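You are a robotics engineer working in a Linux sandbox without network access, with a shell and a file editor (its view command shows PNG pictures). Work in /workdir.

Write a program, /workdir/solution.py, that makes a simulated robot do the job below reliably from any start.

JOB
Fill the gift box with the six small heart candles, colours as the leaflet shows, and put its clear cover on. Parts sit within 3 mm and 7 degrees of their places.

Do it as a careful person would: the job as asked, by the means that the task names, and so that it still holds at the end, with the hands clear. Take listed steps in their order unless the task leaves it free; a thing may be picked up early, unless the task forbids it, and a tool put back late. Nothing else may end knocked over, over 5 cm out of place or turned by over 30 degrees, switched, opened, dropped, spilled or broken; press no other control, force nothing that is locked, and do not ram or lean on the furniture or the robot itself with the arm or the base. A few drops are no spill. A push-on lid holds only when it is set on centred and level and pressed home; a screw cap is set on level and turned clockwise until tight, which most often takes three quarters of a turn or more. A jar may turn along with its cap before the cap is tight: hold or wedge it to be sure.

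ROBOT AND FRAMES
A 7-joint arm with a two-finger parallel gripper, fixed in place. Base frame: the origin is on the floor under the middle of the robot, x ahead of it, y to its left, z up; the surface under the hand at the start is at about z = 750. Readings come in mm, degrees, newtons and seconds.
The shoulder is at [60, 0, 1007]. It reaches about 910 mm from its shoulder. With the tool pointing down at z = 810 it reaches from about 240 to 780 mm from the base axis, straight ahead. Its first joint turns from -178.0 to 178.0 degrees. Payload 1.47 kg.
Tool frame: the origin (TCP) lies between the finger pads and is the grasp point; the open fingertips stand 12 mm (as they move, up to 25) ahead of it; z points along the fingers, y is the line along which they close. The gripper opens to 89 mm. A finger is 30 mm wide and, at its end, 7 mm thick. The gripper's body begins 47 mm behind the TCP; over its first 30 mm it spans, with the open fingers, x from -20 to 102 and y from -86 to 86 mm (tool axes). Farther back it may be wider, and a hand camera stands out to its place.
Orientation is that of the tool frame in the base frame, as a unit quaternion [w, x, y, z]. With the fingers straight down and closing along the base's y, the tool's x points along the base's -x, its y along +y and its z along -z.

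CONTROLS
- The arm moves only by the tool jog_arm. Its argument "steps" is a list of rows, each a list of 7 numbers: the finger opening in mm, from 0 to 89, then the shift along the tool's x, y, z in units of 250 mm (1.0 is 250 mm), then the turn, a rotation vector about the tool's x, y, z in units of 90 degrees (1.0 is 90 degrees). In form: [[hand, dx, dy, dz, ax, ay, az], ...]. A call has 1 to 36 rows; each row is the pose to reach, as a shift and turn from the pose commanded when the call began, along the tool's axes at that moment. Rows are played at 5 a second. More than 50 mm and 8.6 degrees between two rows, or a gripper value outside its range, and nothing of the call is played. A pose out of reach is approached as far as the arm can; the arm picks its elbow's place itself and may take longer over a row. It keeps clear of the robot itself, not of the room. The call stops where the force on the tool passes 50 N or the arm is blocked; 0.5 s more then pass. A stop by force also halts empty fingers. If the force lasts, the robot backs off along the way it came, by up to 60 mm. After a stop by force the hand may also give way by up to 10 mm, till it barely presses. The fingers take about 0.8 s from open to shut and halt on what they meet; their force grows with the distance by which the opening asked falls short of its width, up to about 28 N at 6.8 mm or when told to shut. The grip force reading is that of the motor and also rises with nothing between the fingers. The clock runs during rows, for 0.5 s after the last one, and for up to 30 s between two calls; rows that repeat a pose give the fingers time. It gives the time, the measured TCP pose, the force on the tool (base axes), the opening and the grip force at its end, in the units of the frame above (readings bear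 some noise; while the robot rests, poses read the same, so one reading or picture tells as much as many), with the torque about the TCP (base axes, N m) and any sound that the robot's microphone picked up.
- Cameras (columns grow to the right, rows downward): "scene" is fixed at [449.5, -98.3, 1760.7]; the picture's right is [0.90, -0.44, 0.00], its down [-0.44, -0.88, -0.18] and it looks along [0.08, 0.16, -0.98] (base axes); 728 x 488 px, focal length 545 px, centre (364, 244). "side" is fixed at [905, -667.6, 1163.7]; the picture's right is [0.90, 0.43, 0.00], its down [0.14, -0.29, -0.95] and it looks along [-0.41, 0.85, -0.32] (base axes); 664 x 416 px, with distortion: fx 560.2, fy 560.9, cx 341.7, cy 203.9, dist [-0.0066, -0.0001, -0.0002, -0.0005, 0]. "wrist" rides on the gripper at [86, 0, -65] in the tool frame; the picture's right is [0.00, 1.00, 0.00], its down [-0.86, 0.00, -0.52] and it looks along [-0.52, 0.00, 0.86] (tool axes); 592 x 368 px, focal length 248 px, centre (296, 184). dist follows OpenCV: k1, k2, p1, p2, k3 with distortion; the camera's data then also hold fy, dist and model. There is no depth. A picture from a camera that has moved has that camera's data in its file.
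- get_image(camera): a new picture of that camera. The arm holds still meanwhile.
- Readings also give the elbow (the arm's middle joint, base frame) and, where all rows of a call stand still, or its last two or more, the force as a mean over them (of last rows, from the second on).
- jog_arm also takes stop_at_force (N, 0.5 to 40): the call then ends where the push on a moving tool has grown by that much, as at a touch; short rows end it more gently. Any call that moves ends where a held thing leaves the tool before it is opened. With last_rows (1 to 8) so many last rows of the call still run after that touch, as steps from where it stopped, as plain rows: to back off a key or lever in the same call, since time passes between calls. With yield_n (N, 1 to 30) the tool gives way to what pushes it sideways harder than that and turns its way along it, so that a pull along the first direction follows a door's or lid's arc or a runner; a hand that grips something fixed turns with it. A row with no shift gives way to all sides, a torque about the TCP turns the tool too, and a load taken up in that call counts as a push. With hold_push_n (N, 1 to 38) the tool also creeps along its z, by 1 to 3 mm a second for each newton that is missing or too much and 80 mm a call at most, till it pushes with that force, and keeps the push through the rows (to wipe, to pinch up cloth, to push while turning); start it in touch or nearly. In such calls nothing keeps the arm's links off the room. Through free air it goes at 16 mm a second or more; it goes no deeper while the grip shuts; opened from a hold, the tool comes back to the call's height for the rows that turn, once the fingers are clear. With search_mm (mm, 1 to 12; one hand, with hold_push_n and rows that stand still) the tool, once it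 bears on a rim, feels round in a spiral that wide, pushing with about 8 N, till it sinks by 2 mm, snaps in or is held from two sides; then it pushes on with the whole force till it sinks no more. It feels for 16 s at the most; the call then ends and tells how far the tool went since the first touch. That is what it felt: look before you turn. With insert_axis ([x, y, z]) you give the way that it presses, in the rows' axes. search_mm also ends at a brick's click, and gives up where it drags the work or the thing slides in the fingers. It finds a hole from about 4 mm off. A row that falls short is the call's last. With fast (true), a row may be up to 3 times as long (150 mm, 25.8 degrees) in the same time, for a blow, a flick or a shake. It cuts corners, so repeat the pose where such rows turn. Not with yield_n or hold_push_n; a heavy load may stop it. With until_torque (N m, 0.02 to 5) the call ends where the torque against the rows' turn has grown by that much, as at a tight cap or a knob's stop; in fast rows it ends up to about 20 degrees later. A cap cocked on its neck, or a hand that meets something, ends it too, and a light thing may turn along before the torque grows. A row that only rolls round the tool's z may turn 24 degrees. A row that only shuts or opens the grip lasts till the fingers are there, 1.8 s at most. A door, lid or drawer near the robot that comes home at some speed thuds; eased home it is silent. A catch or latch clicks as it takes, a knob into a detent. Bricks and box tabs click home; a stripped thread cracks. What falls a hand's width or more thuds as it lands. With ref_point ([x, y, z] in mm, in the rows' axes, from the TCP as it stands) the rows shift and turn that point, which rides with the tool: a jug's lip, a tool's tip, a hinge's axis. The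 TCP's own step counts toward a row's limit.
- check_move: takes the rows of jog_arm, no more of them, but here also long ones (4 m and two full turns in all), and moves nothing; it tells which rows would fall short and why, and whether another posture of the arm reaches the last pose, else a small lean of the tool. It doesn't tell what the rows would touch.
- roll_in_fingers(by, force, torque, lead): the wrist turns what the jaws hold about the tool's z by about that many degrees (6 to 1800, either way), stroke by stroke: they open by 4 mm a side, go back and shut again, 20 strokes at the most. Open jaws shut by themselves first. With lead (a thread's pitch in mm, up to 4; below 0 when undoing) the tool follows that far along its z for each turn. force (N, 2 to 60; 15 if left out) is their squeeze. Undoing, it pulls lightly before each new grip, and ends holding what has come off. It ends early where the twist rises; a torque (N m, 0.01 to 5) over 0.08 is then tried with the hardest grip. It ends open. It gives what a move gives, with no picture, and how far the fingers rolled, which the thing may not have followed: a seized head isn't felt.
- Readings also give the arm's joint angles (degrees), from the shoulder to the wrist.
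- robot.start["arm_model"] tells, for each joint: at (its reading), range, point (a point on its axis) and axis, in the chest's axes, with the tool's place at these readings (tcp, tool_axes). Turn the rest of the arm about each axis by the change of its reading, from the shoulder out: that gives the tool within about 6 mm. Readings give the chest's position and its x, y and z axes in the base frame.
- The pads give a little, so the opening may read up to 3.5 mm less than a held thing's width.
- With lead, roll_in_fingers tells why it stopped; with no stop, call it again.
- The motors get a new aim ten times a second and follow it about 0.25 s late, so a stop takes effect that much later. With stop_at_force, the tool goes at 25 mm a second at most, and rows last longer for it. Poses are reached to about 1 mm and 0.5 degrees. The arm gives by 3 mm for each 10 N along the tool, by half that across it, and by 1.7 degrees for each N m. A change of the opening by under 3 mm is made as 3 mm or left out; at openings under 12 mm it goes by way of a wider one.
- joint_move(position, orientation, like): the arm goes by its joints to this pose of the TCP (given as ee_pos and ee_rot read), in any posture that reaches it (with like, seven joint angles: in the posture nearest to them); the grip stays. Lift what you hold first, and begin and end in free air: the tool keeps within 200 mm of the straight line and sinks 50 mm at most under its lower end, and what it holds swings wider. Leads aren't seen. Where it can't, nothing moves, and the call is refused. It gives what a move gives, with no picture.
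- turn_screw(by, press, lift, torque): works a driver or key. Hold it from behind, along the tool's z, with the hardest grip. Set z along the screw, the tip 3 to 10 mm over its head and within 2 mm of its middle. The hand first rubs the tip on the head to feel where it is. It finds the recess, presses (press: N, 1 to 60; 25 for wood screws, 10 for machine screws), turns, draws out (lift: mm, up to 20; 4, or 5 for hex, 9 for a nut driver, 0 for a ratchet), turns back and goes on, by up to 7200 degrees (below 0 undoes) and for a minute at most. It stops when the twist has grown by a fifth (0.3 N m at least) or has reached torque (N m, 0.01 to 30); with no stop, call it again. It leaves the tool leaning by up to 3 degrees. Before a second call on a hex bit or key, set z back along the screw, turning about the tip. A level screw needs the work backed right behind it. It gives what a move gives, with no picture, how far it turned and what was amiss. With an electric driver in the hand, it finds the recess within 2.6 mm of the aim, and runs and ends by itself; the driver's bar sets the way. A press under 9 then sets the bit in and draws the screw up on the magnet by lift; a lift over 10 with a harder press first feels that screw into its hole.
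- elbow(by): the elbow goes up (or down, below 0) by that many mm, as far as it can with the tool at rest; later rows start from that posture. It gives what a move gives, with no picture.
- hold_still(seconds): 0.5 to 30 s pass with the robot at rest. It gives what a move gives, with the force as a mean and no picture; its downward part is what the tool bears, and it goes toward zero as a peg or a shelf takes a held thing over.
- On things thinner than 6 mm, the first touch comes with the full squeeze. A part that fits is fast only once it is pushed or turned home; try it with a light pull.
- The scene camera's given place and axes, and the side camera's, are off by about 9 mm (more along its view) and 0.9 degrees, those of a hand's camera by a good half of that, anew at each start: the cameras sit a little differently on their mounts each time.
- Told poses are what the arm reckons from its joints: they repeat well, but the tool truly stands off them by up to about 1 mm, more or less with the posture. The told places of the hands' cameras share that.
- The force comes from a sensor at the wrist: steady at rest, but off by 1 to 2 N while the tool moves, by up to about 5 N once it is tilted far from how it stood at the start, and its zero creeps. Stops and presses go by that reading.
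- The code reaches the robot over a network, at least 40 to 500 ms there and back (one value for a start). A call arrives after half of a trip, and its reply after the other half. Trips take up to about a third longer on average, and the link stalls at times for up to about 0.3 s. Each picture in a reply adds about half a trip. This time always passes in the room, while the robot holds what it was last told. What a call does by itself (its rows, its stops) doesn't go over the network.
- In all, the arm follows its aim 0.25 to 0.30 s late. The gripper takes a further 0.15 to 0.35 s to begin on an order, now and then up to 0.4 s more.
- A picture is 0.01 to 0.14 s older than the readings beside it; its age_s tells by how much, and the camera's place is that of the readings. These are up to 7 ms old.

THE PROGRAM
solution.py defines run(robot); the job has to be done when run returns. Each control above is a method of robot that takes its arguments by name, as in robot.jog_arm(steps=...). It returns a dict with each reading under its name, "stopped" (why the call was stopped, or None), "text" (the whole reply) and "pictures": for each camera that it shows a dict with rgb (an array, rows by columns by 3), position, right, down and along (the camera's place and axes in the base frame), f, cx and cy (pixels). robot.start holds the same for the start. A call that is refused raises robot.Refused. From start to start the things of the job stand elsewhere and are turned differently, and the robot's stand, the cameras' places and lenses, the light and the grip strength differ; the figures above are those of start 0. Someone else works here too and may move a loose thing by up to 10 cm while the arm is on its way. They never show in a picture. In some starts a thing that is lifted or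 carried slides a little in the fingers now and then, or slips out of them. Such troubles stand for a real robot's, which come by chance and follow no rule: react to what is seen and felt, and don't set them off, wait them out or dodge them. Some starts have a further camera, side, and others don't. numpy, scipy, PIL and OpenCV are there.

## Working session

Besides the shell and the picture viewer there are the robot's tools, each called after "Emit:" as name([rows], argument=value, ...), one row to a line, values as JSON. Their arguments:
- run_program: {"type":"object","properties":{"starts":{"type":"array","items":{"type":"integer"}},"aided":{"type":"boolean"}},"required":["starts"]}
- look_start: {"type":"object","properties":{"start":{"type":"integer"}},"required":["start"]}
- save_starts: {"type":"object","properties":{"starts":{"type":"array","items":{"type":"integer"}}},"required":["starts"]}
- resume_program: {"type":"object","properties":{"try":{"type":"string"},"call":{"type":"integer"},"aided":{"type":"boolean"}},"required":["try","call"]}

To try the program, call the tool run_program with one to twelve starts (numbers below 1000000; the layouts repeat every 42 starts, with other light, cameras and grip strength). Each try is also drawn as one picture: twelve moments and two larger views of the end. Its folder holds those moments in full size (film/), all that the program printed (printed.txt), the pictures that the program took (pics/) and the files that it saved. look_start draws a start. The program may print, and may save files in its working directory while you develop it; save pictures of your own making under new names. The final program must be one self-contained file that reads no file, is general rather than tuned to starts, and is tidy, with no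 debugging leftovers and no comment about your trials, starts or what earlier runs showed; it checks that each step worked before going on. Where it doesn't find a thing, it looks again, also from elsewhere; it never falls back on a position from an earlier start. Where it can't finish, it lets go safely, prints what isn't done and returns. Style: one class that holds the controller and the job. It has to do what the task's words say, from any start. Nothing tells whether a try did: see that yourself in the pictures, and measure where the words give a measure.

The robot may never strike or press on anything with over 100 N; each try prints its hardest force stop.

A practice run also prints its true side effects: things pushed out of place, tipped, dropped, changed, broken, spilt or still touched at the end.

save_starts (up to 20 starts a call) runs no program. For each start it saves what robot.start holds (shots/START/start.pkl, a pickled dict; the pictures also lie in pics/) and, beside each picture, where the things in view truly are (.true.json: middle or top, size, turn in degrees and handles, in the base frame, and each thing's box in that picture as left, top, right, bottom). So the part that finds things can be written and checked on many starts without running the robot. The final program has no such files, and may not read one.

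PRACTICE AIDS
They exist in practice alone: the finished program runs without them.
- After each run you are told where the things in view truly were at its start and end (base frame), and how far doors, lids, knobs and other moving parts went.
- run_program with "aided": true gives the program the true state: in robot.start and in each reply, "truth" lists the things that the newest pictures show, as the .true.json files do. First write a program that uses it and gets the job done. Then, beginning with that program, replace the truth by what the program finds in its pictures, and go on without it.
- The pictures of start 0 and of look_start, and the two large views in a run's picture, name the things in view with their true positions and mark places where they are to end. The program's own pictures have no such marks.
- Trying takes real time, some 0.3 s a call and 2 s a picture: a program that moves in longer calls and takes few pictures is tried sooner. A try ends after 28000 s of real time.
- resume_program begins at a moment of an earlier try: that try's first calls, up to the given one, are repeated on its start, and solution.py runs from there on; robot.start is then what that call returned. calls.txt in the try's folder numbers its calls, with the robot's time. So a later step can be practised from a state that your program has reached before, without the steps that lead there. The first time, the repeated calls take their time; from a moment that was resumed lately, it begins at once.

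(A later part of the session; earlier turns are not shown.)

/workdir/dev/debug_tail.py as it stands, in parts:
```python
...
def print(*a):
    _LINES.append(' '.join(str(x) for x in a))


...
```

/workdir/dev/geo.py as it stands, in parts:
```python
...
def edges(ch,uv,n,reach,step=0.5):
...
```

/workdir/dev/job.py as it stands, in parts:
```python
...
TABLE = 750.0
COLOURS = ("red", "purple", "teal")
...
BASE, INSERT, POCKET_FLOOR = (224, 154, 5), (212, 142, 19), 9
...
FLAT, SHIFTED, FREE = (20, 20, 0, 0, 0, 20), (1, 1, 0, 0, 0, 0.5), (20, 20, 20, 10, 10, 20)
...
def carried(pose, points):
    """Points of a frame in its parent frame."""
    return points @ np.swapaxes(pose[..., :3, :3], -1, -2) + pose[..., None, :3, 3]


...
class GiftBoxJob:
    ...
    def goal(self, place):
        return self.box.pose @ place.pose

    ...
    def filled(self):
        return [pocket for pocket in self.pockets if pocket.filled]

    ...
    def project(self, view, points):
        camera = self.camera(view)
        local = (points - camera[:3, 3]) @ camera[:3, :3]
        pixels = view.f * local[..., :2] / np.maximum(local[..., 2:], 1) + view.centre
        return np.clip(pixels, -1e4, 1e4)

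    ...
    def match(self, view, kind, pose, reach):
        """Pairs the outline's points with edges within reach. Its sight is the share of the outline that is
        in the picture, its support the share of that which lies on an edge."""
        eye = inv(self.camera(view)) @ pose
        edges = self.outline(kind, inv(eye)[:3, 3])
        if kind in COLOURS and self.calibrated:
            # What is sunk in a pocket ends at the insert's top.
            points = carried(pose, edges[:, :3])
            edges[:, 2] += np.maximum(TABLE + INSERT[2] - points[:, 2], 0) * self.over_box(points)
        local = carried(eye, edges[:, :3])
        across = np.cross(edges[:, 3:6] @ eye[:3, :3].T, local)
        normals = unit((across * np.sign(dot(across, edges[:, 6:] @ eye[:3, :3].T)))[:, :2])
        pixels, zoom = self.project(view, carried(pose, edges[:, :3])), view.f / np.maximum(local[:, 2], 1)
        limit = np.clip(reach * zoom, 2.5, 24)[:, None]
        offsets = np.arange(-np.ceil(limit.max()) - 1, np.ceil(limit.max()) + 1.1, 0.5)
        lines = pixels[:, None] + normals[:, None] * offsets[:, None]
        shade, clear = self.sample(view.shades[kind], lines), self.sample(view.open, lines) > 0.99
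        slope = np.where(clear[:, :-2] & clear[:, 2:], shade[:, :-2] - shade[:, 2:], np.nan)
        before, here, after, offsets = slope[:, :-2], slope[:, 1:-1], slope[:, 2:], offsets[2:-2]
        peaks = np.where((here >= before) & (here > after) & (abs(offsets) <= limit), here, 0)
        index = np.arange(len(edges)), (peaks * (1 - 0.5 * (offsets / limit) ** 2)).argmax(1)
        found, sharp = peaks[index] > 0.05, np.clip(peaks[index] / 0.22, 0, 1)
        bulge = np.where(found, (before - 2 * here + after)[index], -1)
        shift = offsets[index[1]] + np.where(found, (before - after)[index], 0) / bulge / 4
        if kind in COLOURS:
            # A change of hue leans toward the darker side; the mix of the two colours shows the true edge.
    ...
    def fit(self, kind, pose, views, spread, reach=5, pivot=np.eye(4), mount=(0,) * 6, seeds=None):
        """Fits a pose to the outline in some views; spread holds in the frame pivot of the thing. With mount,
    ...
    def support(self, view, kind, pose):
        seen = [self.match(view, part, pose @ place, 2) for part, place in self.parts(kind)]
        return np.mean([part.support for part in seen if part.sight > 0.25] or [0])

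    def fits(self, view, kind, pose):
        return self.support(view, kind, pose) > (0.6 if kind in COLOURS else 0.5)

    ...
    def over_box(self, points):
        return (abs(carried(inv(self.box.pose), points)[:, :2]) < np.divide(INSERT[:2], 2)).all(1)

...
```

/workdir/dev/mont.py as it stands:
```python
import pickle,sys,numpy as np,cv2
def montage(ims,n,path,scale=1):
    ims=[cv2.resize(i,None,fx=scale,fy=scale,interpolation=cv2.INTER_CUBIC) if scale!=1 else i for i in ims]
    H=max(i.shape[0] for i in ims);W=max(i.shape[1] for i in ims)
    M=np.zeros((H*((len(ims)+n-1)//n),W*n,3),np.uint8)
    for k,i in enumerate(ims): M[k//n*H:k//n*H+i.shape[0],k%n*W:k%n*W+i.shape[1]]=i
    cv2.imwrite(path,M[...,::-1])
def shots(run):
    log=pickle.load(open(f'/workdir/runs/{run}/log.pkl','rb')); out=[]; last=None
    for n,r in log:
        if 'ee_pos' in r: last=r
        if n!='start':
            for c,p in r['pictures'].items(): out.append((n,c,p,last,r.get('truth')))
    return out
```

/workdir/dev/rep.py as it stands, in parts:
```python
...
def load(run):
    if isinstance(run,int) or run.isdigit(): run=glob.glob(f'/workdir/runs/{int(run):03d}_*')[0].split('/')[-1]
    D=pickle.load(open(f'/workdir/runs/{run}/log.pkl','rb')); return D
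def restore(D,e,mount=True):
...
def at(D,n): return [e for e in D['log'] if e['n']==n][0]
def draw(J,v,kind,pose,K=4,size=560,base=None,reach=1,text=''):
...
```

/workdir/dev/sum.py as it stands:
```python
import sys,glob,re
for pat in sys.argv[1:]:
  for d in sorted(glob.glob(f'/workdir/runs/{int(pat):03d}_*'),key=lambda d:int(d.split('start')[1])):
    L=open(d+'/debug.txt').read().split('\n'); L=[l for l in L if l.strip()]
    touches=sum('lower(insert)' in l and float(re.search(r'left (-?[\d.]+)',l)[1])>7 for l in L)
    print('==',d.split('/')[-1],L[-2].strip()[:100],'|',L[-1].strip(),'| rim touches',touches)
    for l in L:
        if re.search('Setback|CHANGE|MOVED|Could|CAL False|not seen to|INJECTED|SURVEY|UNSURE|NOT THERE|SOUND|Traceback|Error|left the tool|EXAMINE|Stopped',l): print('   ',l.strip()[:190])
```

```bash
        self.verify([place])

    def fill(self, place):
        """Works on a place until its part sits there or the setbacks become too many."""
        setbacks = 0
        for _ in range(24):
            if place.filled or setbacks == 8:
                return
            try:
                self.advance(place)
            except self.troubles as trouble:
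                print(f"Setback with the {self.name(place.kind)}: {trouble}")
                setbacks += 1
                self.let_go()
                for thing in self.known(place.kind):
                    if apart(thing.pose, self.hand)[0] < 250 or thing.askew:
                        self.doubt(thing)

    def work(self):
        try:
            self.prepare()
            for pocket in self.pockets:
                self.fill(pocket)
            self.verify(self.filled)
            for pocket in self.pockets:
                self.fill(pocket)
            if len(self.filled) == len(POCKETS):
                self.fill(self.seat)
        except self.troubles as trouble:
            print(f"Stopped: {trouble}")
            self.let_go()
        with suppress(*self.troubles):
            self.rise_clear()
        if self.seat.filled:
            print("The box is filled and its cover is on.")
        else:
            print(f"Not done: {len(POCKETS) - len(self.filled)} of the candles, and the cover.")


def run(robot):
    GiftBoxJob(robot).work()
'''
rep('''SLID, LOOSE = (0, 0.2, 5, 0, 3, 0.5), (3, 1, 5, 1, 5, 3)''','''SLID, LOOSE, SETTLED = (0, 0.2, 5, 0, 3, 0.5), (3, 1, 5, 1, 5, 3), (2, 2, 1, 2, 2, 2)''')
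open('job.py','w').write(s)
E
cat > debug_tail.py <<'E'


# ======== development wrapper (not part of the final program) ========
import pickle as _pk, time as _time, traceback as _tb, builtins as _bi
np.set_printoptions(precision=1, suppress=True, linewidth=200)
_LINES = []
VERBOSE = False
DROPS = 0


def print(*a):
    _LINES.append(' '.join(str(x) for x in a))


class _Spy:
    def __init__(s, robot):
        s._r = robot; s.start = robot.start; s.Refused = robot.Refused; s.n = 0; s.truth = robot.start.get('truth'); s.clock = 0; s.pos = robot.start['ee_pos']
        s.known = [(t['name'], t['centre'], t['yaw']) for t in s.truth or []]

    def __getattr__(s, name):
        def call(**kw):
            s.n += 1
            r = getattr(s._r, name)(**kw)
            if 'truth' in r:
                s.truth = r['truth']
                if name == 'get_image':
                    for t in s.truth:
                        if not any(k == t['name'] and norm(np.subtract(c, t['centre'])) < 4 and abs((y - t['yaw'] + 180) % 360 - 180) < 6 for k, c, y in s.known):
                            if sum(k == t['name'] for k, c, y in s.known) >= 1 + ('candle' in t['name']) and norm(np.subtract(t['centre'], s.pos)) > 60 and not (t['tilt'] == 0 and t['centre'][2] in (771, 785)):
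                                print(f"  [{s.n}] MOVED", t['name'], t['centre'], t['yaw'], 'tilt', t['tilt'])
                            s.known.append((t['name'], t['centre'], t['yaw']))
            if 'clock' in r:
                s.clock = r['clock']; s.pos = r['ee_pos']
                if VERBOSE or (r['stopped'] and 'as much as was asked' not in r['stopped']) or name != 'jog_arm':
                    print(f"  [{s.n}] {name} n={len(kw.get('steps', []))} t={r['clock']} pos={r['ee_pos']} w={r['grip_width']} F={r['contact_force']} q={np.round(r['joint angles']).astype(int).tolist()} {(r['stopped'] or '')[:70]}")
                for word in ('thud', 'click', 'crack', 'sound', 'heard'):
                    if word in r['text']: print('  SOUND', [l for l in r['text'].split('\n') if word in l]); break
            return r
        return call


class _Debug(GiftBoxJob):
    def __init__(s, robot):
        s.log = []; s.step = ''; s.drops = {}
        super().__init__(robot)
        s.rng = np.random.default_rng(int(abs(robot.start['ee_pos'][0]) * 10) + DROPS)

    def view_of(s, picture, wrist):
        v = super().view_of(picture, wrist); v.n = s.robot.n
        p = dict(picture); p['rgb'] = cv2.imencode('.png', np.asarray(picture['rgb']))[1]
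        snap = lambda t: (t.kind, t.pose, t.sure, t.in_hand)
        s.log.append(dict(n=s.robot.n, step=s.step, picture=p, wrist=wrist, state={k: x for k, x in s.state.items() if k not in ('pictures', 'truth')},
                          truth=s.robot.truth, mount=s.mount, things=[snap(t) for t in (s.box, s.cover, s.leaflet, *s.candles)], more=[(t.askew, t.seen_from) for t in (s.box, s.cover, s.leaflet, *s.candles)],
                          held=s.held and snap(s.held), filled=[p.filled for p in s.pockets], covered=s.seat.filled, plan=[p.kind for p in s.pockets]))
        return v

    def versus(s, kind, pose):
        c = coordinates(pose); c[2] -= TABLE
        name = dict(box='heart gift box').get(kind, kind)
        ts = [t for t in s.robot.truth or [] if name in t['name']]
        if not ts: return f"{kind}{c}"
        mid = carried(pose, np.array([[0, 0, dict(box=9.5, cover=30).get(kind, 12)]]))[0]
        t = min(ts, key=lambda t: norm(mid - t['centre']))
        return f"{kind}{c} err{mid - t['centre']} yaw{(c[3] - t['yaw'] + 180) % 360 - 180:.1f} tilt{t['tilt']}"

    def calibrate(s):
        super().calibrate()
        print('CAL', s.calibrated, np.round(coordinates(s.mount), 2).tolist(), s.versus('box', s.box.pose), 'leaflet', s.leaflet.sure, s.leaflet.pose is not None and coordinates(s.leaflet.pose))
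        for t in (s.cover, *s.candles):
            if t.pose is not None: print('   ', t.sure, s.versus(t.kind, t.pose))

    def survey(s, found):
        print(f'[{s.robot.n}] SURVEY' if s.calibrated else 'survey'); return super().survey(found)

    def confirm(s, thing, *a):
        n = len(s.log); step, s.step = s.step, 'confirm'; super().confirm(thing, *a); s.step = step
        print(f'  [{s.robot.n}] confirm', len(s.log) - n, 'sure' if thing.sure else 'UNSURE', s.versus(thing.kind, thing.pose))

    def find_askew(s, views, kind, near):
        t = _time.process_time(); p = super().find_askew(views, kind, near)
        print(f'  EXAMINE {[v.n for v in views]} near {near[:2]}', p is not None and (s.versus(kind, p), f'lean {lean_of(p):.0f}', [round(float(s.support(v, kind, p)), 2) for v in views]), f'{_time.process_time() - t:.1f}s')
        return p

    def choose(s, things, goal):
        t = _time.process_time(); g = super().choose(things, goal)
        print(f'[{s.robot.n}] CHOOSE', g.thing.kind, coordinates(g.thing.pose)[[0, 1, 3]], 'grip', coordinates(g.pose)[2:5], 'stage', None if g.rest is None else coordinates(g.rest)[[0, 1, 3]], f'{_time.process_time() - t:.1f}s')
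        return g

    def pick(s, grip):
        s.step = 'pick'; print('  hover', s.versus(grip.thing.kind, grip.thing.pose))
        super().pick(grip); print('  held w', s.state['grip_width'], 'vs plan', coordinates(grip.pose @ s.held.in_hand))

    def held_pose(s, view, trust):
        before = view.hand @ s.held.in_hand
        p = super().held_pose(view, trust); k = s.held.kind
        print(f'  [{s.robot.n}] inhand', 'same' if np.allclose(before, p) else f'CHANGE{coordinates(inv(before) @ p)}', f'sup{s.support(view, k, before):.2f}>{s.support(view, k, p):.2f}', k, s.versus(k, p).split('err')[-1], '| box', s.versus('box', s.box.pose).split('err')[-1], f"{s.support(view, 'box', s.box.pose):.2f}")
        return p

    def lower(s, goal, *a):
        r = super().lower(goal, *a); print(f'  [{s.robot.n}] lower({s.step}) left {r:.1f}', (s.hand - goal)[:2, 3]); return r

    def insert(s, place):
        s.step = 'insert'
        key = id(place)
        if DROPS and key not in s.drops:
            # practice only: let the part fall somewhere near the end of its way, to exercise the recovery
            s.drops[key] = 1
            goal = raised(s.goal(place), 30) @ inv(s.held.in_hand)
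            hands = s.route(s.hand, goal, s.terrain(s.held), s.state['grip_width'], s.load())
            rows = s.subdivide([s.unwound(h) for h in hands], 4)
            left = norm(rows[:, :2] - rows[-1, :2], axis=1); want = s.rng.uniform(0, 200 if place is s.seat else 90)
            j = int(np.argmax(left <= want)); k = int(np.argmin(norm(hands[:, :3, 3] - rows[j, :3], axis=1)))
            s.run_through(list(hands[1:k]) + [pose_of(*rows[j])] if k < 2 or norm(hands[k - 1, :3, 3] - rows[j, :3]) < 48 and apart(hands[k - 1], pose_of(*rows[j]))[1] < 8.5 else list(hands[1:k + 1]))
            held, s.held = s.held, None
            s.set_fingers(s.state['grip_width'] + 12); s.held = held
            print(f'  [{s.robot.n}] INJECTED drop {want:.0f} before', coordinates(inv(s.box.pose) @ s.hand @ held.in_hand)[:4])
            s.lose()
        return super().insert(place)

    def approach(s, *a):
        s.step = 'approach'; r = super().approach(*a)
        if not r: print(f'  [{s.robot.n}] NOT THERE')
        return r

    def put_down(s, *a):
        s.step = 'put_down'; return super().put_down(*a)

    def verify(s, places):
        s.step = 'sits'; return super().verify(places)

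    def sits(s, view, place):
        r = super().sits(view, place); kind = place.kind
        p = s.fit(kind, s.goal(place), [view], FLAT, 3); m = s.match(view, kind, p, 2)
        print(f'  [{s.robot.n}] SITS', r, coordinates(inv(s.goal(place)) @ p)[[0, 1, 3]], f'sup{m.support:.2f}/{m.sight:.2f}', s.versus(kind, p).split('err')[-1], 't', s.robot.clock)
        return r


def run(robot):
    job = _Debug(_Spy(robot))
    try:
        job.work()
    except Exception:
        print(_tb.format_exc())
    finally:
        _pk.dump(dict(start={k: v for k, v in robot.start.items() if k != 'truth'}, log=job.log, table=job.table), open('log.pkl', 'wb'))
        print('calls', job.robot.n, 'clock', job.robot.clock, 'cpu', round(_time.process_time()))
        open('debug.txt', 'w').write('\n'.join(_LINES) + '\n')
        _bi.print(_LINES[-2][-300:], _LINES[-1])
E
cat > build.sh <<'E'
#!/bin/bash
cd /workdir/dev
if [ "$1" = final ]; then cp job.py ../solution.py; else cat job.py debug_tail.py > ../solution.py; fi
[ "$1" = verbose ] && sed -i 's/^VERBOSE = False/VERBOSE = True/' ../solution.py
[ "$1" = drops ] && sed -i "s/^DROPS = 0/DROPS = ${2:-1}/" ../solution.py
python -c "import ast;ast.parse(open('/workdir/solution.py').read())" && wc -l ../solution.py
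E
python - <<'E'
s=open('/workdir/dev/rep.py').read()
a=s.index("    J=GiftBoxJob("); b=s.index("    p=dict(e['picture'])")
s=s[:a]+'''    J=GiftBoxJob(SimpleNamespace(start=D['start'],Refused=KeyError)); J.state=e['state']; J.mount=e['mount']; J.calibrated=not np.allclose(e['mount'],np.eye(4))
    T=[J.thing(k,p) for k,p,s,h in e['things']]
    for t,x in zip(T,e['things']): t.sure=x[2]
    for t,x in zip(T,e.get('more',[])): t.askew,t.seen_from=x
    J.box,J.cover,J.leaflet=T[:3]; J.candles=T[3:]; J.seat.filled=e['covered']; J.table=D['table'].copy()
    J.pockets=[J.place(c,x,y,POCKET_FLOOR) for c,(x,y) in zip(e['plan'] or [],POCKETS)]
    for p,f in zip(J.pockets,e['filled']): p.filled=f
    if e['held']:
        k,p,s,h=e['held']; J.held=J.cover if k=='cover' else J.thing(k,p); J.held.in_hand=h
'''+s[b:]
open('/workdir/dev/rep.py','w').write(s)
s=open('/workdir/dev/sum.py').read()
s=s.replace("/printed.txt","/debug.txt").replace("|SITS False","|not seen to|INJECTED|SURVEY|UNSURE|NOT THERE")
open('/workdir/dev/sum.py','w').write(s)
E
cat > t7.py <<'E'
from rep import *
# box tracking with the cover held, and seated-candle support, on old logs
for r in ['017_start%d'%k for k in (3,4,5,6,7,8,10)]:
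    D=load(r); out=[]; sit=[]; cand=[]
    for e in D['log']:
        if e['step']=='insert' and e['held']:
            if e['held'][0]=='cover' and len(out)>=4: continue
            J,v=restore(D,e); sight=J.match(v,'box',J.box.pose,1).sight; p=J.fit('box',J.box.pose,[v],FLAT if sight>.45 else SHIFTED,3)
            tp,t=truth_pose(J,e,'box',p[:3,3])
            (out if e['held'][0]=='cover' else cand).append((sight,J.support(v,'box',p),*(p-tp)[:2,3]))
        if e['step']=='sits':
            J,v=restore(D,e); pl=J.seat if J.seat.filled else J.filled[-1]
            p=J.fit(pl.kind,J.goal(pl),[v],FLAT,3); sit.append((J.support(v,pl.kind,p),*coordinates(inv(J.goal(pl))@p)[[0,1,3]]))
    np.set_printoptions(precision=2)
    print(r,'cover held',np.array(out).round(2).tolist()); c=np.array(cand); print('   candle held: min sight %.2f min sup %.2f'%(c[:,0].min(),c[:,1].min()),c[:,2:].mean(0),c[:,2:].std(0)); print('   sits',np.array(sit).round(1).tolist())
E
python t7.py
```

```text
017_start3 cover held [[0.95, 0.66, -1.28, 0.46], [0.93, 0.61, -1.31, 0.35]]
   candle held: min sight 0.36 min sup 0.63 [-0.41  0.52] [0.77 0.35]
   sits [[0.8, -0.7, 0.7, -2.7], [0.8, -1.0, 0.9, -2.8], [0.9, 0.4, 0.9, 0.1], [0.9, -0.3, -0.5, 0.7], [0.7, -0.2, 0.5, 0.7], [0.6, 0.3, -0.7, 0.9], [0.7, 0.3, -0.3, -0.2]]
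017_start4 cover held [[0.89, 0.66, 0.07, -0.34], [0.88, 0.63, 0.23, -0.3]]
   candle held: min sight 0.36 min sup 0.66 [ 0.48 -0.07] [0.4  0.27]
   sits [[0.8, -0.3, -0.1, 0.7], [0.7, -0.5, 0.4, -0.5], [0.9, 0.3, -0.1, 0.1], [0.9, -0.4, 0.3, 0.0], [0.8, -0.3, 0.3, -0.7], [0.7, -0.4, 0.0, 0.7], [0.8, -0.5, 0.1, 0.1]]
017_start5 cover held [[0.87, 0.62, 1.23, -0.14], [0.87, 0.62, 1.08, -0.19]]
   candle held: min sight 0.47 min sup 0.70 [ 1.29 -0.14] [0.36 0.45]
   sits [[0.8, 0.2, 0.2, -0.2], [0.4, 0.4, -2.1, 6.8], [0.9, -0.3, 0.3, 0.9], [0.8, -0.4, -0.1, 0.6], [0.9, 0.4, -0.5, 0.2], [0.7, -0.1, -0.7, 0.4], [0.8, 0.7, 0.7, -0.3]]
017_start6 cover held [[0.88, 0.61, -0.67, 0.96], [0.86, 0.57, -1.11, 0.92], [1.0, 0.76, -0.99, 1.09], [0.88, 0.69, -0.66, 1.07]]
   candle held: min sight 0.33 min sup 0.62 [-0.34  0.78] [0.34 0.5 ]
   sits [[0.8, -1.0, 0.1, 0.1], [0.7, -1.9, -2.1, -1.3], [0.9, -0.2, 0.1, 0.1], [0.8, -1.5, -0.7, -3.6], [0.8, -0.3, 0.2, -1.3], [0.8, 0.0, -1.2, 0.4], [0.8, -0.3, 0.1, 0.1]]
017_start7 cover held [[0.88, 0.58, -2.2, 1.87], [0.87, 0.53, -2.58, 1.93], [1.0, 0.69, -2.77, 1.08], [0.88, 0.68, -2.13, 0.75]]
   candle held: min sight 0.36 min sup 0.56 [-1.66  0.84] [0.64 0.64]
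   sits [[0.9, 0.4, -0.9, 0.7], [0.6, -1.4, -0.9, -6.6], [0.9, 0.6, 0.2, 0.2], [0.9, 0.0, 0.2, 0.3], [0.8, -1.3, -1.1, -2.1], [0.7, 0.1, 0.1, 0.5], [0.8, 0.2, -0.6, -0.2]]
017_start8 cover held [[0.82, 0.64, 0.34, -1.96], [0.84, 0.65, 0.14, -2.01]]
   candle held: min sight 0.35 min sup 0.68 [-0.27 -1.69] [0.86 0.56]
   sits [[0.8, 0.2, -0.5, -1.8], [0.8, 0.3, -0.3, 0.5], [0.9, -0.0, 0.8, 0.4], [0.9, 0.8, -0.8, 1.0], [0.8, 0.1, -0.5, 0.2], [0.8, 0.7, -1.1, 4.8], [0.7, 0.1, 0.5, 0.0]]
017_start10 cover held [[1.0, 0.66, -0.53, 0.27], [0.98, 0.6, -0.49, 0.12]]
   candle held: min sight 0.42 min sup 0.61 [-0.66 -0.25] [0.74 0.49]
   sits [[0.8, 0.2, 0.6, 0.6], [0.8, 0.0, -0.6, 0.4], [0.8, 0.2, -0.0, 0.1], [0.9, -0.5, 0.7, 0.2], [0.8, -0.8, -0.5, -0.4], [0.8, -0.3, -1.2, 0.1], [0.7, -0.8, -0.3, -0.1]]
```

```bash
cd /workdir/dev && cat > t8.py <<'E'
from rep import *
ims=[]
for r,k in (('017_start5',1),('017_start7',1),('017_start6',1),('017_start8',5)):
    D=load(r); e=[e for e in D['log'] if e['step']=='sits'][k]
    J,v=restore(D,e); pl=J.filled[-1]; p=J.fit(pl.kind,J.goal(pl),[v],FLAT,3)
    ims.append(draw(J,v,pl.kind,p,5,400,reach=2,text=r))
montage(ims,4,'v/a.png')
E
python t8.py
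```

```text
(no output)
```

View /workdir/dev/v/a.png

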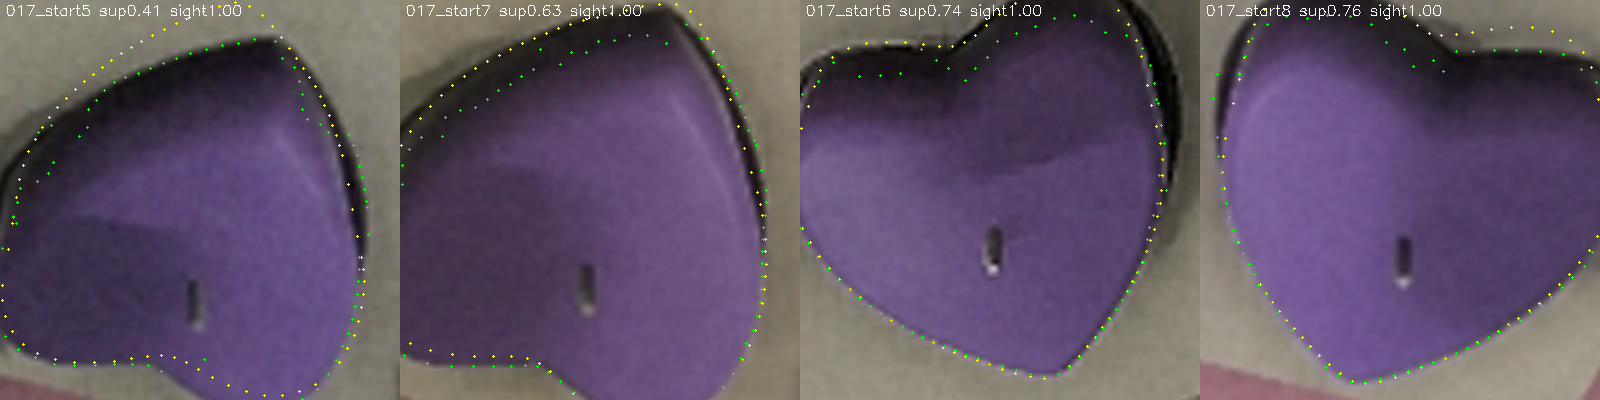

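```bash
cd /workdir/dev && cat > ed.py <<'E'
s=open('/workdir/dev/job.py').read()
def rep(a,b,n=1):
    global s
    assert s.count(a)==n,(s.count(a),a)
    s=s.replace(a,b); open('/workdir/dev/job.py','w').write(s)
def between(a,b,new):
    global s
    assert s.count(a)==1,(s.count(a),a)
    i=s.index(a); j=s.index(b,i)
    s=s[:i]+new+s[j:]; open('/workdir/dev/job.py','w').write(s)
E
python - <<'E'
from ed import *
between('''        if kind in COLOURS and self.calibrated:
            # What is sunk''','''        local = carried(eye, edges''','''        points = carried(pose, edges[:, :3])
''')
rep('''        pixels, zoom = self.project(view, carried(pose, edges[:, :3])), view.f''','''        pixels, zoom = self.project(view, points), view.f''')
rep('''        slope = np.where(clear[:, :-2]''','''        if kind in COLOURS and self.calibrated:
            clear[self.over_box(points) & (points[:, 2] < TABLE + INSERT[2] - 1)] = False
        slope = np.where(clear[:, :-2]''')
rep('''        return self.support(view, kind, pose) > (0.6 if kind in COLOURS else 0.5)''','''        return self.support(view, kind, pose) > (0.6 if kind in COLOURS else 0.5)''')
E
python t7.py
```

```text
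017_start3 cover held [[0.95, 0.82, -1.29, 0.46], [0.93, 0.72, -1.33, 0.37]]
   candle held: min sight 0.36 min sup 0.63 [-0.41  0.52] [0.77 0.35]
   sits [[0.9, -0.4, 0.6, -2.8], [0.8, -0.8, 0.9, -2.2], [0.9, 0.4, 0.8, 0.0], [1.0, -0.3, -0.5, 0.6], [0.9, -0.2, 0.4, 0.9], [0.9, 0.3, -1.3, 0.5], [0.7, 0.3, -0.3, -0.2]]
017_start4 cover held [[0.89, 0.7, 0.11, -0.3], [0.88, 0.67, 0.26, -0.23]]
   candle held: min sight 0.36 min sup 0.66 [ 0.48 -0.07] [0.4  0.27]
   sits [[0.9, -0.3, -0.1, 0.7], [0.9, -0.5, 0.3, -0.6], [0.8, 0.3, -0.1, -0.1], [0.9, -0.3, 0.3, 0.3], [0.9, -0.2, 0.1, -0.6], [0.9, -0.5, 0.0, 0.3], [0.8, -0.5, 0.1, 0.1]]
017_start5 cover held [[0.87, 0.7, 1.04, -0.28], [0.87, 0.67, 1.12, -0.14]]
   candle held: min sight 0.47 min sup 0.70 [ 1.29 -0.14] [0.36 0.45]
   sits [[0.9, 0.2, 0.3, 0.1], [0.9, -0.7, 0.4, -1.7], [0.9, -0.3, 0.3, 1.0], [0.9, -0.4, -0.2, 0.6], [1.0, 0.4, -0.5, 0.1], [0.9, -0.1, -0.7, 0.4], [0.8, 0.7, 0.7, -0.3]]
017_start6 cover held [[0.88, 0.67, -0.63, 0.95], [0.86, 0.61, -1.08, 0.88], [1.0, 0.83, -0.99, 1.02], [0.88, 0.76, -0.7, 0.84]]
   candle held: min sight 0.33 min sup 0.62 [-0.34  0.78] [0.34 0.5 ]
   sits [[0.9, -1.0, 0.0, 0.2], [0.9, -1.9, -1.9, 0.8], [0.9, -0.2, 0.1, 0.2], [0.9, -1.3, -0.6, -3.0], [0.9, 0.1, 0.3, -0.4], [0.9, 0.0, -1.2, 0.4], [0.8, -0.3, 0.1, 0.1]]
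017_start7 cover held [[0.88, 0.65, -2.07, 1.77], [0.87, 0.58, -2.45, 1.84], [1.0, 0.79, -2.48, 0.92], [0.88, 0.75, -2.13, 0.71]]
   candle held: min sight 0.36 min sup 0.56 [-1.66  0.84] [0.64 0.64]
   sits [[0.9, 0.5, -0.9, 0.7], [0.8, -0.4, -0.2, -1.2], [0.9, 0.6, 0.2, 0.2], [0.9, 0.1, 0.2, 0.3], [0.9, -1.2, -1.3, -2.1], [0.9, 0.2, -0.0, 0.4], [0.8, 0.2, -0.6, -0.2]]
017_start8 cover held [[0.82, 0.7, 0.33, -1.95], [0.84, 0.77, 0.15, -1.97]]
   candle held: min sight 0.35 min sup 0.68 [-0.27 -1.69] [0.86 0.56]
   sits [[0.8, 0.3, -0.5, -1.8], [0.9, 0.3, -0.3, 0.6], [0.9, 0.0, 0.8, 0.5], [1.0, 0.8, -0.8, 1.1], [0.9, 0.1, -0.5, 0.2], [0.9, 0.7, -1.3, 2.8], [0.7, 0.1, 0.5, 0.0]]
017_start10 cover held [[1.0, 0.82, -0.53, 0.22], [0.98, 0.76, -0.49, 0.08]]
   candle held: min sight 0.42 min sup 0.61 [-0.66 -0.25] [0.74 0.49]
   sits [[0.9, 0.0, 0.5, 0.1], [0.9, 0.0, -0.6, 0.1], [1.0, 0.2, -0.0, 0.1], [0.9, -0.5, 0.7, 0.1], [0.9, -0.8, -0.5, -0.3], [0.9, -0.3, -1.2, -0.2], [0.7, -0.8, -0.3, -0.1]]
```

```bash
cd /workdir/dev && ./build.sh drops 1
```

```text
1425 ../solution.py
```

Emit:
run_program(starts=[0,2], aided=true)

```text
start 0: the program ran to its end; ended at 408 s after 248 calls; force stops 0; side effects: none; picture: runs/018_start0/film.png
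truly, at the start (base frame, mm): heart gift box middle [588.0, 143.0, 759.0], turned -48.0 degrees; small red heart candle middle [504.0, 297.0, 762.0], turned 151.0 degrees; small purple heart candle middle [374.0, 185.0, 762.0], turned 15.0 degrees; small teal heart candle middle [490.0, 38.0, 762.0], turned 57.0 degrees; small teal heart candle middle [576.0, -38.0, 762.0], turned -118.0 degrees; small red heart candle middle [387.0, 300.0, 762.0], turned -125.0 degrees; small purple heart candle middle [438.0, 371.0, 762.0], turned 166.0 degrees; clear gift box cover middle [750.0, -61.0, 780.0], turned 48.0 degrees
truly, at the end (base frame, mm): heart gift box middle [589.0, 143.0, 759.0], turned -49.0 degrees; small red heart candle middle [541.0, 197.0, 794.0], turned -107.0 degrees; small purple heart candle middle [374.0, 185.0, 762.0], turned 15.0 degrees; small teal heart candle middle [517.0, 172.0, 771.0], turned -50.0 degrees; small teal heart candle middle [659.0, 112.0, 771.0], turned -48.0 degrees; small red heart candle middle [567.0, 218.0, 771.0], turned -48.0 degrees; small purple heart candle middle [613.0, 164.0, 771.0], turned 131.0 degrees; clear gift box cover middle [750.0, -61.0, 780.0], turned 48.0 degrees; pink table drawer middle [63.0, 611.0, 675.0], slid to 0.0 (shut 0.0, open 210.0)
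truly, parts that move: pink table drawer slides from 0 (shut) to 210 (open) mm: 0 at the start, 0 to 0 on the way, 0 at the end
elf.robot.get_image(camera=camera)["pictures"][camera], camera == "wrist")
                        ~~~~~~~~~~~~~~~~~~~~^^^^^^^^^^^^^^^
  File "solution.py", line 1308, in call
    s.known.append((t['name'], t['centre'], t['yaw']))
                                            ~^^^^^^^
KeyError: 'yaw'
 calls 248 clock 407.6 cpu 28

start 2: the program ran to its end; ended at 845 s after 474 calls; force stops 0; side effects: none; picture: runs/018_start2/film.png
truly, at the start (base frame, mm): heart gift box middle [673.0, 134.0, 759.0], turned -40.0 degrees; small red heart candle middle [550.0, 61.0, 762.0], turned 137.0 degrees; small purple heart candle middle [446.0, 318.0, 762.0], turned -175.0 degrees; small teal heart candle middle [546.0, 395.0, 762.0], turned -40.0 degrees; small teal heart candle middle [558.0, 292.0, 762.0], turned -166.0 degrees; small red heart candle middle [401.0, 239.0, 762.0], turned -63.0 degrees; small purple heart candle middle [493.0, 106.0, 762.0], turned 159.0 degrees; clear gift box cover middle [800.0, -40.0, 780.0], turned 44.0 degrees; toy frog middle [565.0, 569.0, 814.0], turned -59.0 degrees; toy mouse middle [533.0, 610.0, 803.0], turned -59.0 degrees; toy crab middle [475.0, 654.0, 797.0], turned -53.0 degrees; toy duck middle [510.0, 635.0, 792.0], turned -53.0 degrees; toy lamb middle [449.0, 679.0, 796.0], turned -53.0 degrees; pink bauble middle [371.0, 697.0, 785.0], turned -45.0 degrees; toy pig middle [574.0, 644.0, 847.0], turned -59.0 degrees; toy owl middle [609.0, 610.0, 846.0], turned -59.0 degrees
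truly, at the end (base frame, mm): heart gift box middle [673.0, 134.0, 759.0], turned -41.0 degrees; small red heart candle middle [649.0, 108.0, 771.0], turned -43.0 degrees; small purple heart candle middle [654.0, 180.0, 789.0], turned -53.0 degrees; small teal heart candle middle [746.0, 113.0, 771.0], turned -39.0 degrees; small teal heart candle middle [597.0, 153.0, 771.0], turned -40.0 degrees; small red heart candle middle [640.0, 205.0, 771.0], turned -41.0 degrees; small purple heart candle middle [694.0, 158.0, 771.0], turned -42.0 degrees; clear gift box cover middle [800.0, -40.0, 780.0], turned 44.0 degrees
Not done: 1 of the candles, and the cover. calls 474 clock 844.8 cpu 48
```

```bash
cd /workdir/dev && python sum.py 18 | cut -c1-200; grep -A12 "^Traceback" ../runs/018_start0/debug.txt | head -0; python - <<'E'
from rep import *
D=load('018_start0'); print(D['log'][-1]['truth'])
E
```

```text
== 018_start0 KeyError: 'yaw' | calls 248 clock 407.6 cpu 28 | rim touches 2
    [27] INJECTED drop 59 before [-124.8    6.3   39.5  -23.8]
    Setback with the red candle: it slipped out of the fingers
    [31] MOVED small red heart candle [502.0, 306.0, 762.0] 156.0 tilt 0
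    [31] MOVED small red heart candle [511.0, 254.0, 768.0] -104.0 tilt 26
    EXAMINE [31, 33, 36] near [511.1 252.1] ('red[ 513.6  250.7    8.3 -102.8  -14.4   21.2] err[-1.   0.4  1.1] yaw1.2 tilt26', 'lean 25', [0.86, 0.74, 0.94]) 1.5s
    [49] MOVED small red heart candle [573.0, 351.0, 762.0] 61.0 tilt 0
    Setback with the purple candle: the fingers did not close on it
    [79] MOVED small purple heart candle [396.0, 316.0, 762.0] 166.0 tilt 0
    [79] confirm 1 UNSURE purple[436.5 371.8   0.  165.9   0.    0. ] err[40.5 55.8  0. ] yaw-0.1 tilt0
    [93] INJECTED drop 30 before [-31.4  24.9  55.4 -16.1]
    Setback with the purple candle: it slipped out of the fingers
    [97] MOVED small purple heart candle [617.0, 155.0, 779.0] 110.0 tilt 155
    [97] confirm 1 UNSURE purple[584.6 184.    0.  -64.5   0.    0. ] err[-32.4  29.  -17. ] yaw-174.5 tilt155
    EXAMINE [99, 101, 104] near [627.4 148.5] ('purple[616.2 150.9  21.1 -68.4 -22.8  -7.5] err[-1.1  0.8  3.1] yaw-178.4 tilt155', 'lean 24', [0.78, 0.7, 0.8]) 1.5s
    [115] MOVED small purple heart candle [573.0, 391.0, 762.0] 137.0 tilt 180
    [128] inhand CHANGE[ 1.1  3.4  1.5 -0.2 -0.3 -1.1] sup0.48>0.89 purple [0.1 1.  1.8] yaw-179.6 tilt180 | box [-0.9  0.5  0.5] yaw-0.4 tilt0 0.96
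    [136] MOVED small purple heart candle [612.0, 164.0, 771.0] 132.0 tilt 180
    [147] INJECTED drop 23 before [76.7 13.2 38.1 -8.6]
    Setback with the teal candle: it slipped out of the fingers
    [151] MOVED small teal heart candle [658.0, 106.0, 779.0] -42.0 tilt 18
    EXAMINE [151, 153, 156] near [655.4 114.9] ('teal[658.2 103.6  17.7 -42.4 -13.8  -9.8] err[-0.5  1.   0.1] yaw-0.4 tilt18', 'lean 17', [0.73, 0.92, 0.9]) 1.6s
    [167] MOVED small teal heart candle [574.0, -49.0, 762.0] -100.0 tilt 0
    [180] inhand CHANGE[ 0.2 -0.6 -1.1  0.2  0.  -2. ] sup0.72>0.92 teal [-2.4 -0.8 -1. ] yaw0.4 tilt0 | box [-0.3 -0.   0.5] yaw0.5 tilt0 0.93
    [187] inhand CHANGE[ 0.2  2.5  1.6 -1.  -0.   0.6] sup0.84>0.93 teal [-0.2  0.8  0.3] yaw-1.2 tilt2 | box [-1.2  0.   0.5] yaw0.5 tilt0 0.96
    [201] INJECTED drop 87 before [ -15.9 -101.8   32.9   63. ]
    Setback with the teal candle: it slipped out of the fingers
    [205] MOVED small teal heart candle [493.0, 97.0, 764.0] 0.0 tilt 7
    [216] inhand CHANGE[ 0.3  0.1 -0.4  0.  -0.3  0.6] sup0.70>0.84 teal [-3.4  0.7 -2.4] yaw0.8 tilt7 | box [-1.3  0.3  0.5] yaw0.6 tilt0 0.78
    [223] inhand CHANGE[ 1.5  0.7  0.7 -0.5 -1.1  1. ] sup0.79>0.88 teal [-1.9 -0.4 -1.7] yaw0.3 tilt7 | box [-1.2  0.2  0.5] yaw0.7 tilt0 0.81
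    [237] INJECTED drop 67 before [-74.   -9.3  56.2 -59.7]
    Setback with the red candle: it slipped out of the fingers
    [241] MOVED small red heart candle [541.0, 197.0, 794.0] -107.0 tilt 0
    [243] confirm 2 UNSURE red[532.8 181.3   0.   16.1   0.    0. ] err[ -8.2 -15.7 -32. ] yaw123.1 tilt0
    [243] SURVEY
    Traceback (most recent call last):
    print(f'[{s.robot.n}] SURVEY' if s.calibrated else 'survey'); return super().survey(found)
    KeyError: 'yaw'
== 018_start2 Not done: 1 of the candles, and the cover. | calls 474 clock 844.8 cpu 48 | rim touches 0
    [24] INJECTED drop 1 before [-69.2  32.   40.   -0.4]
    Setback with the red candle: it slipped out of the fingers
    EXAMINE [28, 30, 34] near [638.7 209. ] ('red[642.2 204.2   9.1 -39.4  -2.1   4.7] err[ 0.3 -0.3  0. ] yaw-0.4 tilt0', 'lean 5', [0.89, 0.79, 0.69]) 1.6s
    [45] INJECTED drop 67 before [-68.4  23.2  56.  -30.1]
    Setback with the purple candle: it slipped out of the fingers
    [49] MOVED small purple heart candle [638.0, 196.0, 794.0] -67.0 tilt 0
    [51] confirm 2 UNSURE purple[ 623.5  197.9    0.  -174.7    0.     0. ] err[-14.5   1.9 -32. ] yaw-107.7 tilt0
    [55] confirm 2 UNSURE purple[654.5 179.3   0.  -57.2   0.    0. ] err[ 16.5 -16.7 -32. ] yaw9.8 tilt0
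    [59] confirm 2 UNSURE purple[646.6 178.    0.  -58.1   0.    0. ] err[  8.6 -18.  -32. ] yaw8.9 tilt0
    [63] confirm 2 UNSURE purple[617.4 202.7   0.  -59.    0.    0. ] err[-20.6   6.7 -32. ] yaw8.0 tilt0
    [63] SURVEY
    [69] confirm 1 UNSURE purple[641.1 216.6   0.  -78.9   0.    0. ] err[  3.1  20.6 -32. ] yaw-11.9 tilt0
    [73] confirm 2 UNSURE purple[619.5 184.6   0.  -70.4   0.    0. ] err[-18.5 -11.4 -32. ] yaw-3.4 tilt0
    [80] confirm 3 UNSURE purple[647.8 217.9   0.  144.    0.    0. ] err[  9.8  21.9 -32. ] yaw-149.0 tilt0
    [84] confirm 2 UNSURE purple[655.2 184.1   0.   65.2   0.    0. ] err[ 17.2 -11.9 -32. ] yaw132.2 tilt0
    [94] inhand CHANGE[ 0.1 -0.1  1.3 -0.1 -0.1 -0.5] sup0.40>0.95 purple [0.7 1.1 1.6] yaw0.4 tilt0 | box [-0.4 -0.6  0.5] yaw-0.4 tilt0 0.80
    [113] INJECTED drop 87 before [-25.4  34.6  55.7 -44.5]
    Setback with the teal candle: it slipped out of the fingers
    [117] MOVED small purple heart candle [651.0, 178.0, 789.0] -56.0 tilt 31
    [117] MOVED small teal heart candle [676.0, 128.0, 788.0] -51.0 tilt 31
    [117] confirm 1 UNSURE teal[673.4 178.1   0.  -84.9   0.    0. ] err[ -2.6  50.1 -26. ] yaw-33.9 tilt31
    [124] confirm 3 UNSURE teal[674.  148.6   0.  179.3   0.    0. ] err[ -2.   20.6 -26. ] yaw-129.7 tilt31
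    EXAMINE [126, 128, 130] near [684.5 142.3] ('teal[676.5 134.2  28.6 -48.9  25.   19.8] err[ 0.6 -0.   0.9] yaw2.1 tilt31', 'lean 31', [0.9, 0.89, 0.84]) 1.5s
    [144] MOVED small teal heart candle [613.0, 5.0, 762.0] -141.0 tilt 0
    [157] MOVED small purple heart candle [650.0, 173.0, 788.0] -56.0 tilt 25
    [157] inhand CHANGE[-1.1 -0.7  0.5 -1.   0.4 -2.4] sup0.63>0.85 teal [1.3 0.5 0.4] yaw-1.1 tilt0 | box [ 0.9 -0.9  0.5] yaw-0.4 tilt0 0.82
    [179] INJECTED drop 21 before [-55.6 -51.5  37.3 -14.2]
    Setback with the teal candle: it slipped out of the fingers
    [183] MOVED small teal heart candle [597.0, 142.0, 779.0] -50.0 tilt 21
    EXAMINE [183, 185, 188] near [604.5 136.4] ('teal[597.8 138.8  18.6 -49.4 -17.5  -7.6] err[-0.3  0.6  0.9] yaw0.6 tilt21', 'lean 19', [0.77, 0.92, 0.82]) 1.8s
    [199] MOVED small teal heart candle [493.0, 207.0, 762.0] -19.0 tilt 0
    [212] inhand CHANGE[-0.7  0.   0.2 -0.6  0.   0.2] sup0.57>0.81 teal [ 1.4 -1.2  0. ] yaw-0.0 tilt0 | box [ 0.7 -0.3  0.5] yaw-0.6 tilt0 0.59
    [215] inhand CHANGE[-0.5 -0.4 -0.5 -0.4 -0.  -1.3] sup0.61>0.78 teal [ 0.8 -0.5 -0.2] yaw-0.4 tilt0 | box [ 1.  -0.4  0.5] yaw-0.6 tilt0 0.62
    [231] INJECTED drop 11 before [ -6.1 -44.1  38.8 -14.8]
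    Setback with the red candle: it slipped out of the fingers
    EXAMINE [235, 237, 240] near [647.5 112.7] ('red[649.6 107.6   9.1 -43.3  -1.    1.4] err[ 0.2 -0.4  0.1] yaw-0.3 tilt0', 'lean 2', [0.82, 0.83, 0.73]) 1.6s
    [242] confirm 1 UNSURE purple[656.7 213.9   0.  -66.4   0.    0. ] err[  2.7  33.9 -27. ] yaw-13.4 tilt32
    [248] confirm 3 UNSURE purple[647.5 193.2   0.  -63.1   0.    0. ] err[ -6.5  13.2 -27. ] yaw-10.1 tilt32
    [248] SURVEY
    [254] confirm 1 UNSURE purple[732.8 167.8   0.  -41.8   0.    0. ] err[38.8  9.8 -9. ] yaw0.2 tilt0
    [254] SURVEY
    [260] confirm 1 UNSURE purple[732.8 168.    0.  -42.4   0.    0. ] err[38.8 10.  -9. ] yaw-0.4 tilt0
    Setback with the purple candle: no purple candle could be found
    [262] SURVEY
    [268] confirm 1 UNSURE purple[732.8 167.9   0.  -41.8   0.    0. ] err[38.8  9.9 -9. ] yaw0.2 tilt0
    [268] SURVEY
    [274] confirm 1 UNSURE purple[732.9 167.9   0.  -41.9   0.    0. ] err[38.9  9.9 -9. ] yaw0.1 tilt0
    Setback with the purple candle: no purple candle could be found
    [276] SURVEY
    [282] confirm 1 UNSURE purple[732.9 167.8   0.  -41.6   0.    0. ] err[38.9  9.8 -9. ] yaw0.4 tilt0
    [282] SURVEY
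    [288] confirm 1 UNSURE purple[732.9 167.9   0.  -41.8   0.    0. ] err[38.9  9.9 -9. ] yaw0.2 tilt0
    Setback with the purple candle: no purple candle could be found
    [290] SURVEY
    [296] confirm 1 UNSURE purple[732.8 167.9   0.  -41.8   0.    0. ] err[38.8  9.9 -9. ] yaw0.2 tilt0
    [296] SURVEY
    [302] confirm 1 UNSURE purple[732.9 167.9   0.  -41.9   0.    0. ] err[38.9  9.9 -9. ] yaw0.1 tilt0
    Setback with the purple candle: no purple candle could be found
    [304] SURVEY
    [310] confirm 1 UNSURE purple[732.9 167.9   0.  -41.8   0.    0. ] err[38.9  9.9 -9. ] yaw0.2 tilt0
    [310] SURVEY
    [316] confirm 1 UNSURE purple[732.9 167.9   0.  -41.8   0.    0. ] err[38.9  9.9 -9. ] yaw0.2 tilt0
    Setback with the purple candle: no purple candle could be found
    [318] SURVEY
    [324] confirm 1 UNSURE purple[732.8 167.9   0.  -42.2   0.    0. ] err[38.8  9.9 -9. ] yaw-0.2 tilt0
    [324] SURVEY
    [330] confirm 1 UNSURE purple[732.8 167.9   0.  -42.    0.    0. ] err[38.8  9.9 -9. ] yaw-0.0 tilt0
    Setback with the purple candle: no purple candle could be found
    [332] SURVEY
    [338] confirm 1 UNSURE purple[732.9 167.9   0.  -41.9   0.    0. ] err[38.9  9.9 -9. ] yaw0.1 tilt0
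    [338] SURVEY
    [344] confirm 1 UNSURE purple[732.7 167.9   0.  -42.3   0.    0. ] err[38.7  9.9 -9. ] yaw-0.3 tilt0
    Setback with the purple candle: no purple candle could be found
    [346] SURVEY
    [352] confirm 1 UNSURE purple[732.9 167.9   0.  -42.1   0.    0. ] err[38.9  9.9 -9. ] yaw-0.1 tilt0
    [352] SURVEY
    [358] confirm 1 UNSURE purple[732.8 167.7   0.  -41.6   0.    0. ] err[38.8  9.7 -9. ] yaw0.4 tilt0
    Setback with the purple candle: no purple candle could be found
    [361] SURVEY
    [367] confirm 1 UNSURE purple[732.8 167.9   0.  -41.7   0.    0. ] err[38.8  9.9 -9. ] yaw0.3 tilt0
    [367] SURVEY
    [373] confirm 1 UNSURE purple[732.8 167.9   0.  -41.8   0.    0. ] err[38.8  9.9 -9. ] yaw0.2 tilt0
    Setback with the purple candle: no purple candle could be found
    [375] SURVEY
    [381] confirm 1 UNSURE purple[733.  167.8   0.  -41.4   0.    0. ] err[39.   9.8 -9. ] yaw0.6 tilt0
    [381] SURVEY
    [387] confirm 1 UNSURE purple[732.8 167.9   0.  -42.    0.    0. ] err[38.8  9.9 -9. ] yaw-0.0 tilt0
    Setback with the purple candle: no purple candle could be found
    [389] SURVEY
    [395] confirm 1 UNSURE purple[732.8 168.    0.  -41.8   0.    0. ] err[38.8 10.  -9. ] yaw0.2 tilt0
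    [395] SURVEY
    [401] confirm 1 UNSURE purple[732.7 167.9   0.  -41.7   0.    0. ] err[38.7  9.9 -9. ] yaw0.3 tilt0
    Setback with the purple candle: no purple candle could be found
    [403] SURVEY
    [409] confirm 1 UNSURE purple[732.8 168.    0.  -41.8   0.    0. ] err[38.8 10.  -9. ] yaw0.2 tilt0
    [409] SURVEY
    [415] confirm 1 UNSURE purple[733.  167.9   0.  -41.8   0.    0. ] err[39.   9.9 -9. ] yaw0.2 tilt0
    Setback with the purple candle: no purple candle could be found
    [417] SURVEY
    [423] confirm 1 UNSURE purple[732.8 167.8   0.  -41.7   0.    0. ] err[38.8  9.8 -9. ] yaw0.3 tilt0
    [423] SURVEY
    [429] confirm 1 UNSURE purple[732.9 167.9   0.  -41.8   0.    0. ] err[38.9  9.9 -9. ] yaw0.2 tilt0
    Setback with the purple candle: no purple candle could be found
    [431] SURVEY
    [437] confirm 1 UNSURE purple[732.8 167.9   0.  -41.8   0.    0. ] err[38.8  9.9 -9. ] yaw0.2 tilt0
    [437] SURVEY
    [443] confirm 1 UNSURE purple[732.9 167.7   0.  -41.7   0.    0. ] err[38.9  9.7 -9. ] yaw0.3 tilt0
    Setback with the purple candle: no purple candle could be found
    [445] SURVEY
    [451] confirm 1 UNSURE purple[732.8 167.9   0.  -41.7   0.    0. ] err[38.8  9.9 -9. ] yaw0.3 tilt0
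    [451] SURVEY
    [457] confirm 1 UNSURE purple[732.9 167.8   0.  -41.8   0.    0. ] err[38.9  9.8 -9. ] yaw0.2 tilt0
    Setback with the purple candle: no purple candle could be found
    [459] SURVEY
    [465] confirm 1 UNSURE purple[732.8 167.8   0.  -41.9   0.    0. ] err[38.8  9.8 -9. ] yaw0.1 tilt0
    [465] SURVEY
    [471] confirm 1 UNSURE purple[732.7 167.9   0.  -42.    0.    0. ] err[38.7  9.9 -9. ] yaw-0.0 tilt0
    Setback with the purple candle: no purple candle could be found
[{'name': 'heart gift box', 'centre': [589.0, 143.0, 759.0], 'size': [224.0, 154.0, 19.0], 'yaw': -49.0, 'tilt': 0, 'foot_top_z': [750.0, 769.0]}, {'name': 'small red heart candle', 'centre': [541.0, 197.0, 794.0], 'size': [47.0, 46.0, 24.0], 'yaw': -107.0, 'tilt': 0, 'foot_top_z': [782.0, 806.0]}, {'name': 'small purple heart candle', 'centre': [374.0, 185.0, 762.0], 'size': [47.0, 46.0, 24.0], 'yaw': 15.0, 'tilt': 0, 'foot_top_z': [750.0, 774.0]}, {'name': 'small teal heart candle', 'centre': [517.0, 172.0, 771.0], 'size': [47.0, 46.0, 24.0], 'yaw': -50.0, 'tilt': 0, 'foot_top_z': [759.0, 782.0]}, {'name': 'small teal heart candle', 'centre': [659.0, 112.0, 771.0], 'size': [47.0, 46.0, 24.0], 'yaw': -48.0, 'tilt': 0, 'foot_top_z': [759.0, 782.0]}, {'name': 'small red heart candle', 'centre': [567.0, 218.0, 771.0], 'size': [47.0, 46.0, 24.0], 'yaw': -48.0, 'tilt': 0, 'foot_top_z': [759.0, 782.0]}, {'name': 'small purple heart candle', 'centre': [613.0, 164.0, 771.0], 'size': [47.0, 46.0, 24.0], 'yaw': 131.0, 'tilt': 180, 'foot_top_z': [759.0, 782.0]}, {'name': 'clear gift box cover', 'centre': [750.0, -61.0, 780.0], 'size': [219.0, 149.0, 60.0], 'yaw': 48.0, 'tilt': 0, 'foot_top_z': [750.0, 810.0]}]
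```

```bash
cd /workdir/dev && sed -i "s/for t in s.truth:$/for t in [t for t in s.truth if 'yaw' in t]:/; s/for t in s.truth or \[\]\]$/for t in s.truth or [] if 'yaw' in t]/" debug_tail.py && grep -n "'yaw' in t" debug_tail.py | wc -l && cat > t8.py <<'E'
from rep import *
ims=[]
def crop(J,v,c,K=4,size=260):
    u=J.project(v,np.array([c],float))[0]; M=np.array([[K,0,size/2-K*u[0]],[0,K,size/2-K*u[1]]],float)
    return cv2.warpAffine(v.rgb,M,(size,size),flags=cv2.INTER_CUBIC)
D=load('018_start0')
for e in D['log']:
    if e['n'] in (99,101,104) or 114<e['n']<125:
        J,v=restore(D,e); t=[t for t in e['truth'] if t.get('tilt',0)>100]
        if t: ims.append(crop(J,v,t[0]['centre'],3))
ims=ims[:6]
for r,ns in (('018_start0',(31,33,36)),('018_start2',(126,128,130))):
  D=load(r)
  for n in ns:
    e=at(D,n); J,v=restore(D,e); t=[t for t in e['truth'] if t.get('tilt',0)>10][-1]; ims.append(crop(J,v,t['centre'],3))
montage(ims,6,'v/a.png')
E
python t8.py
```

```text
2
```

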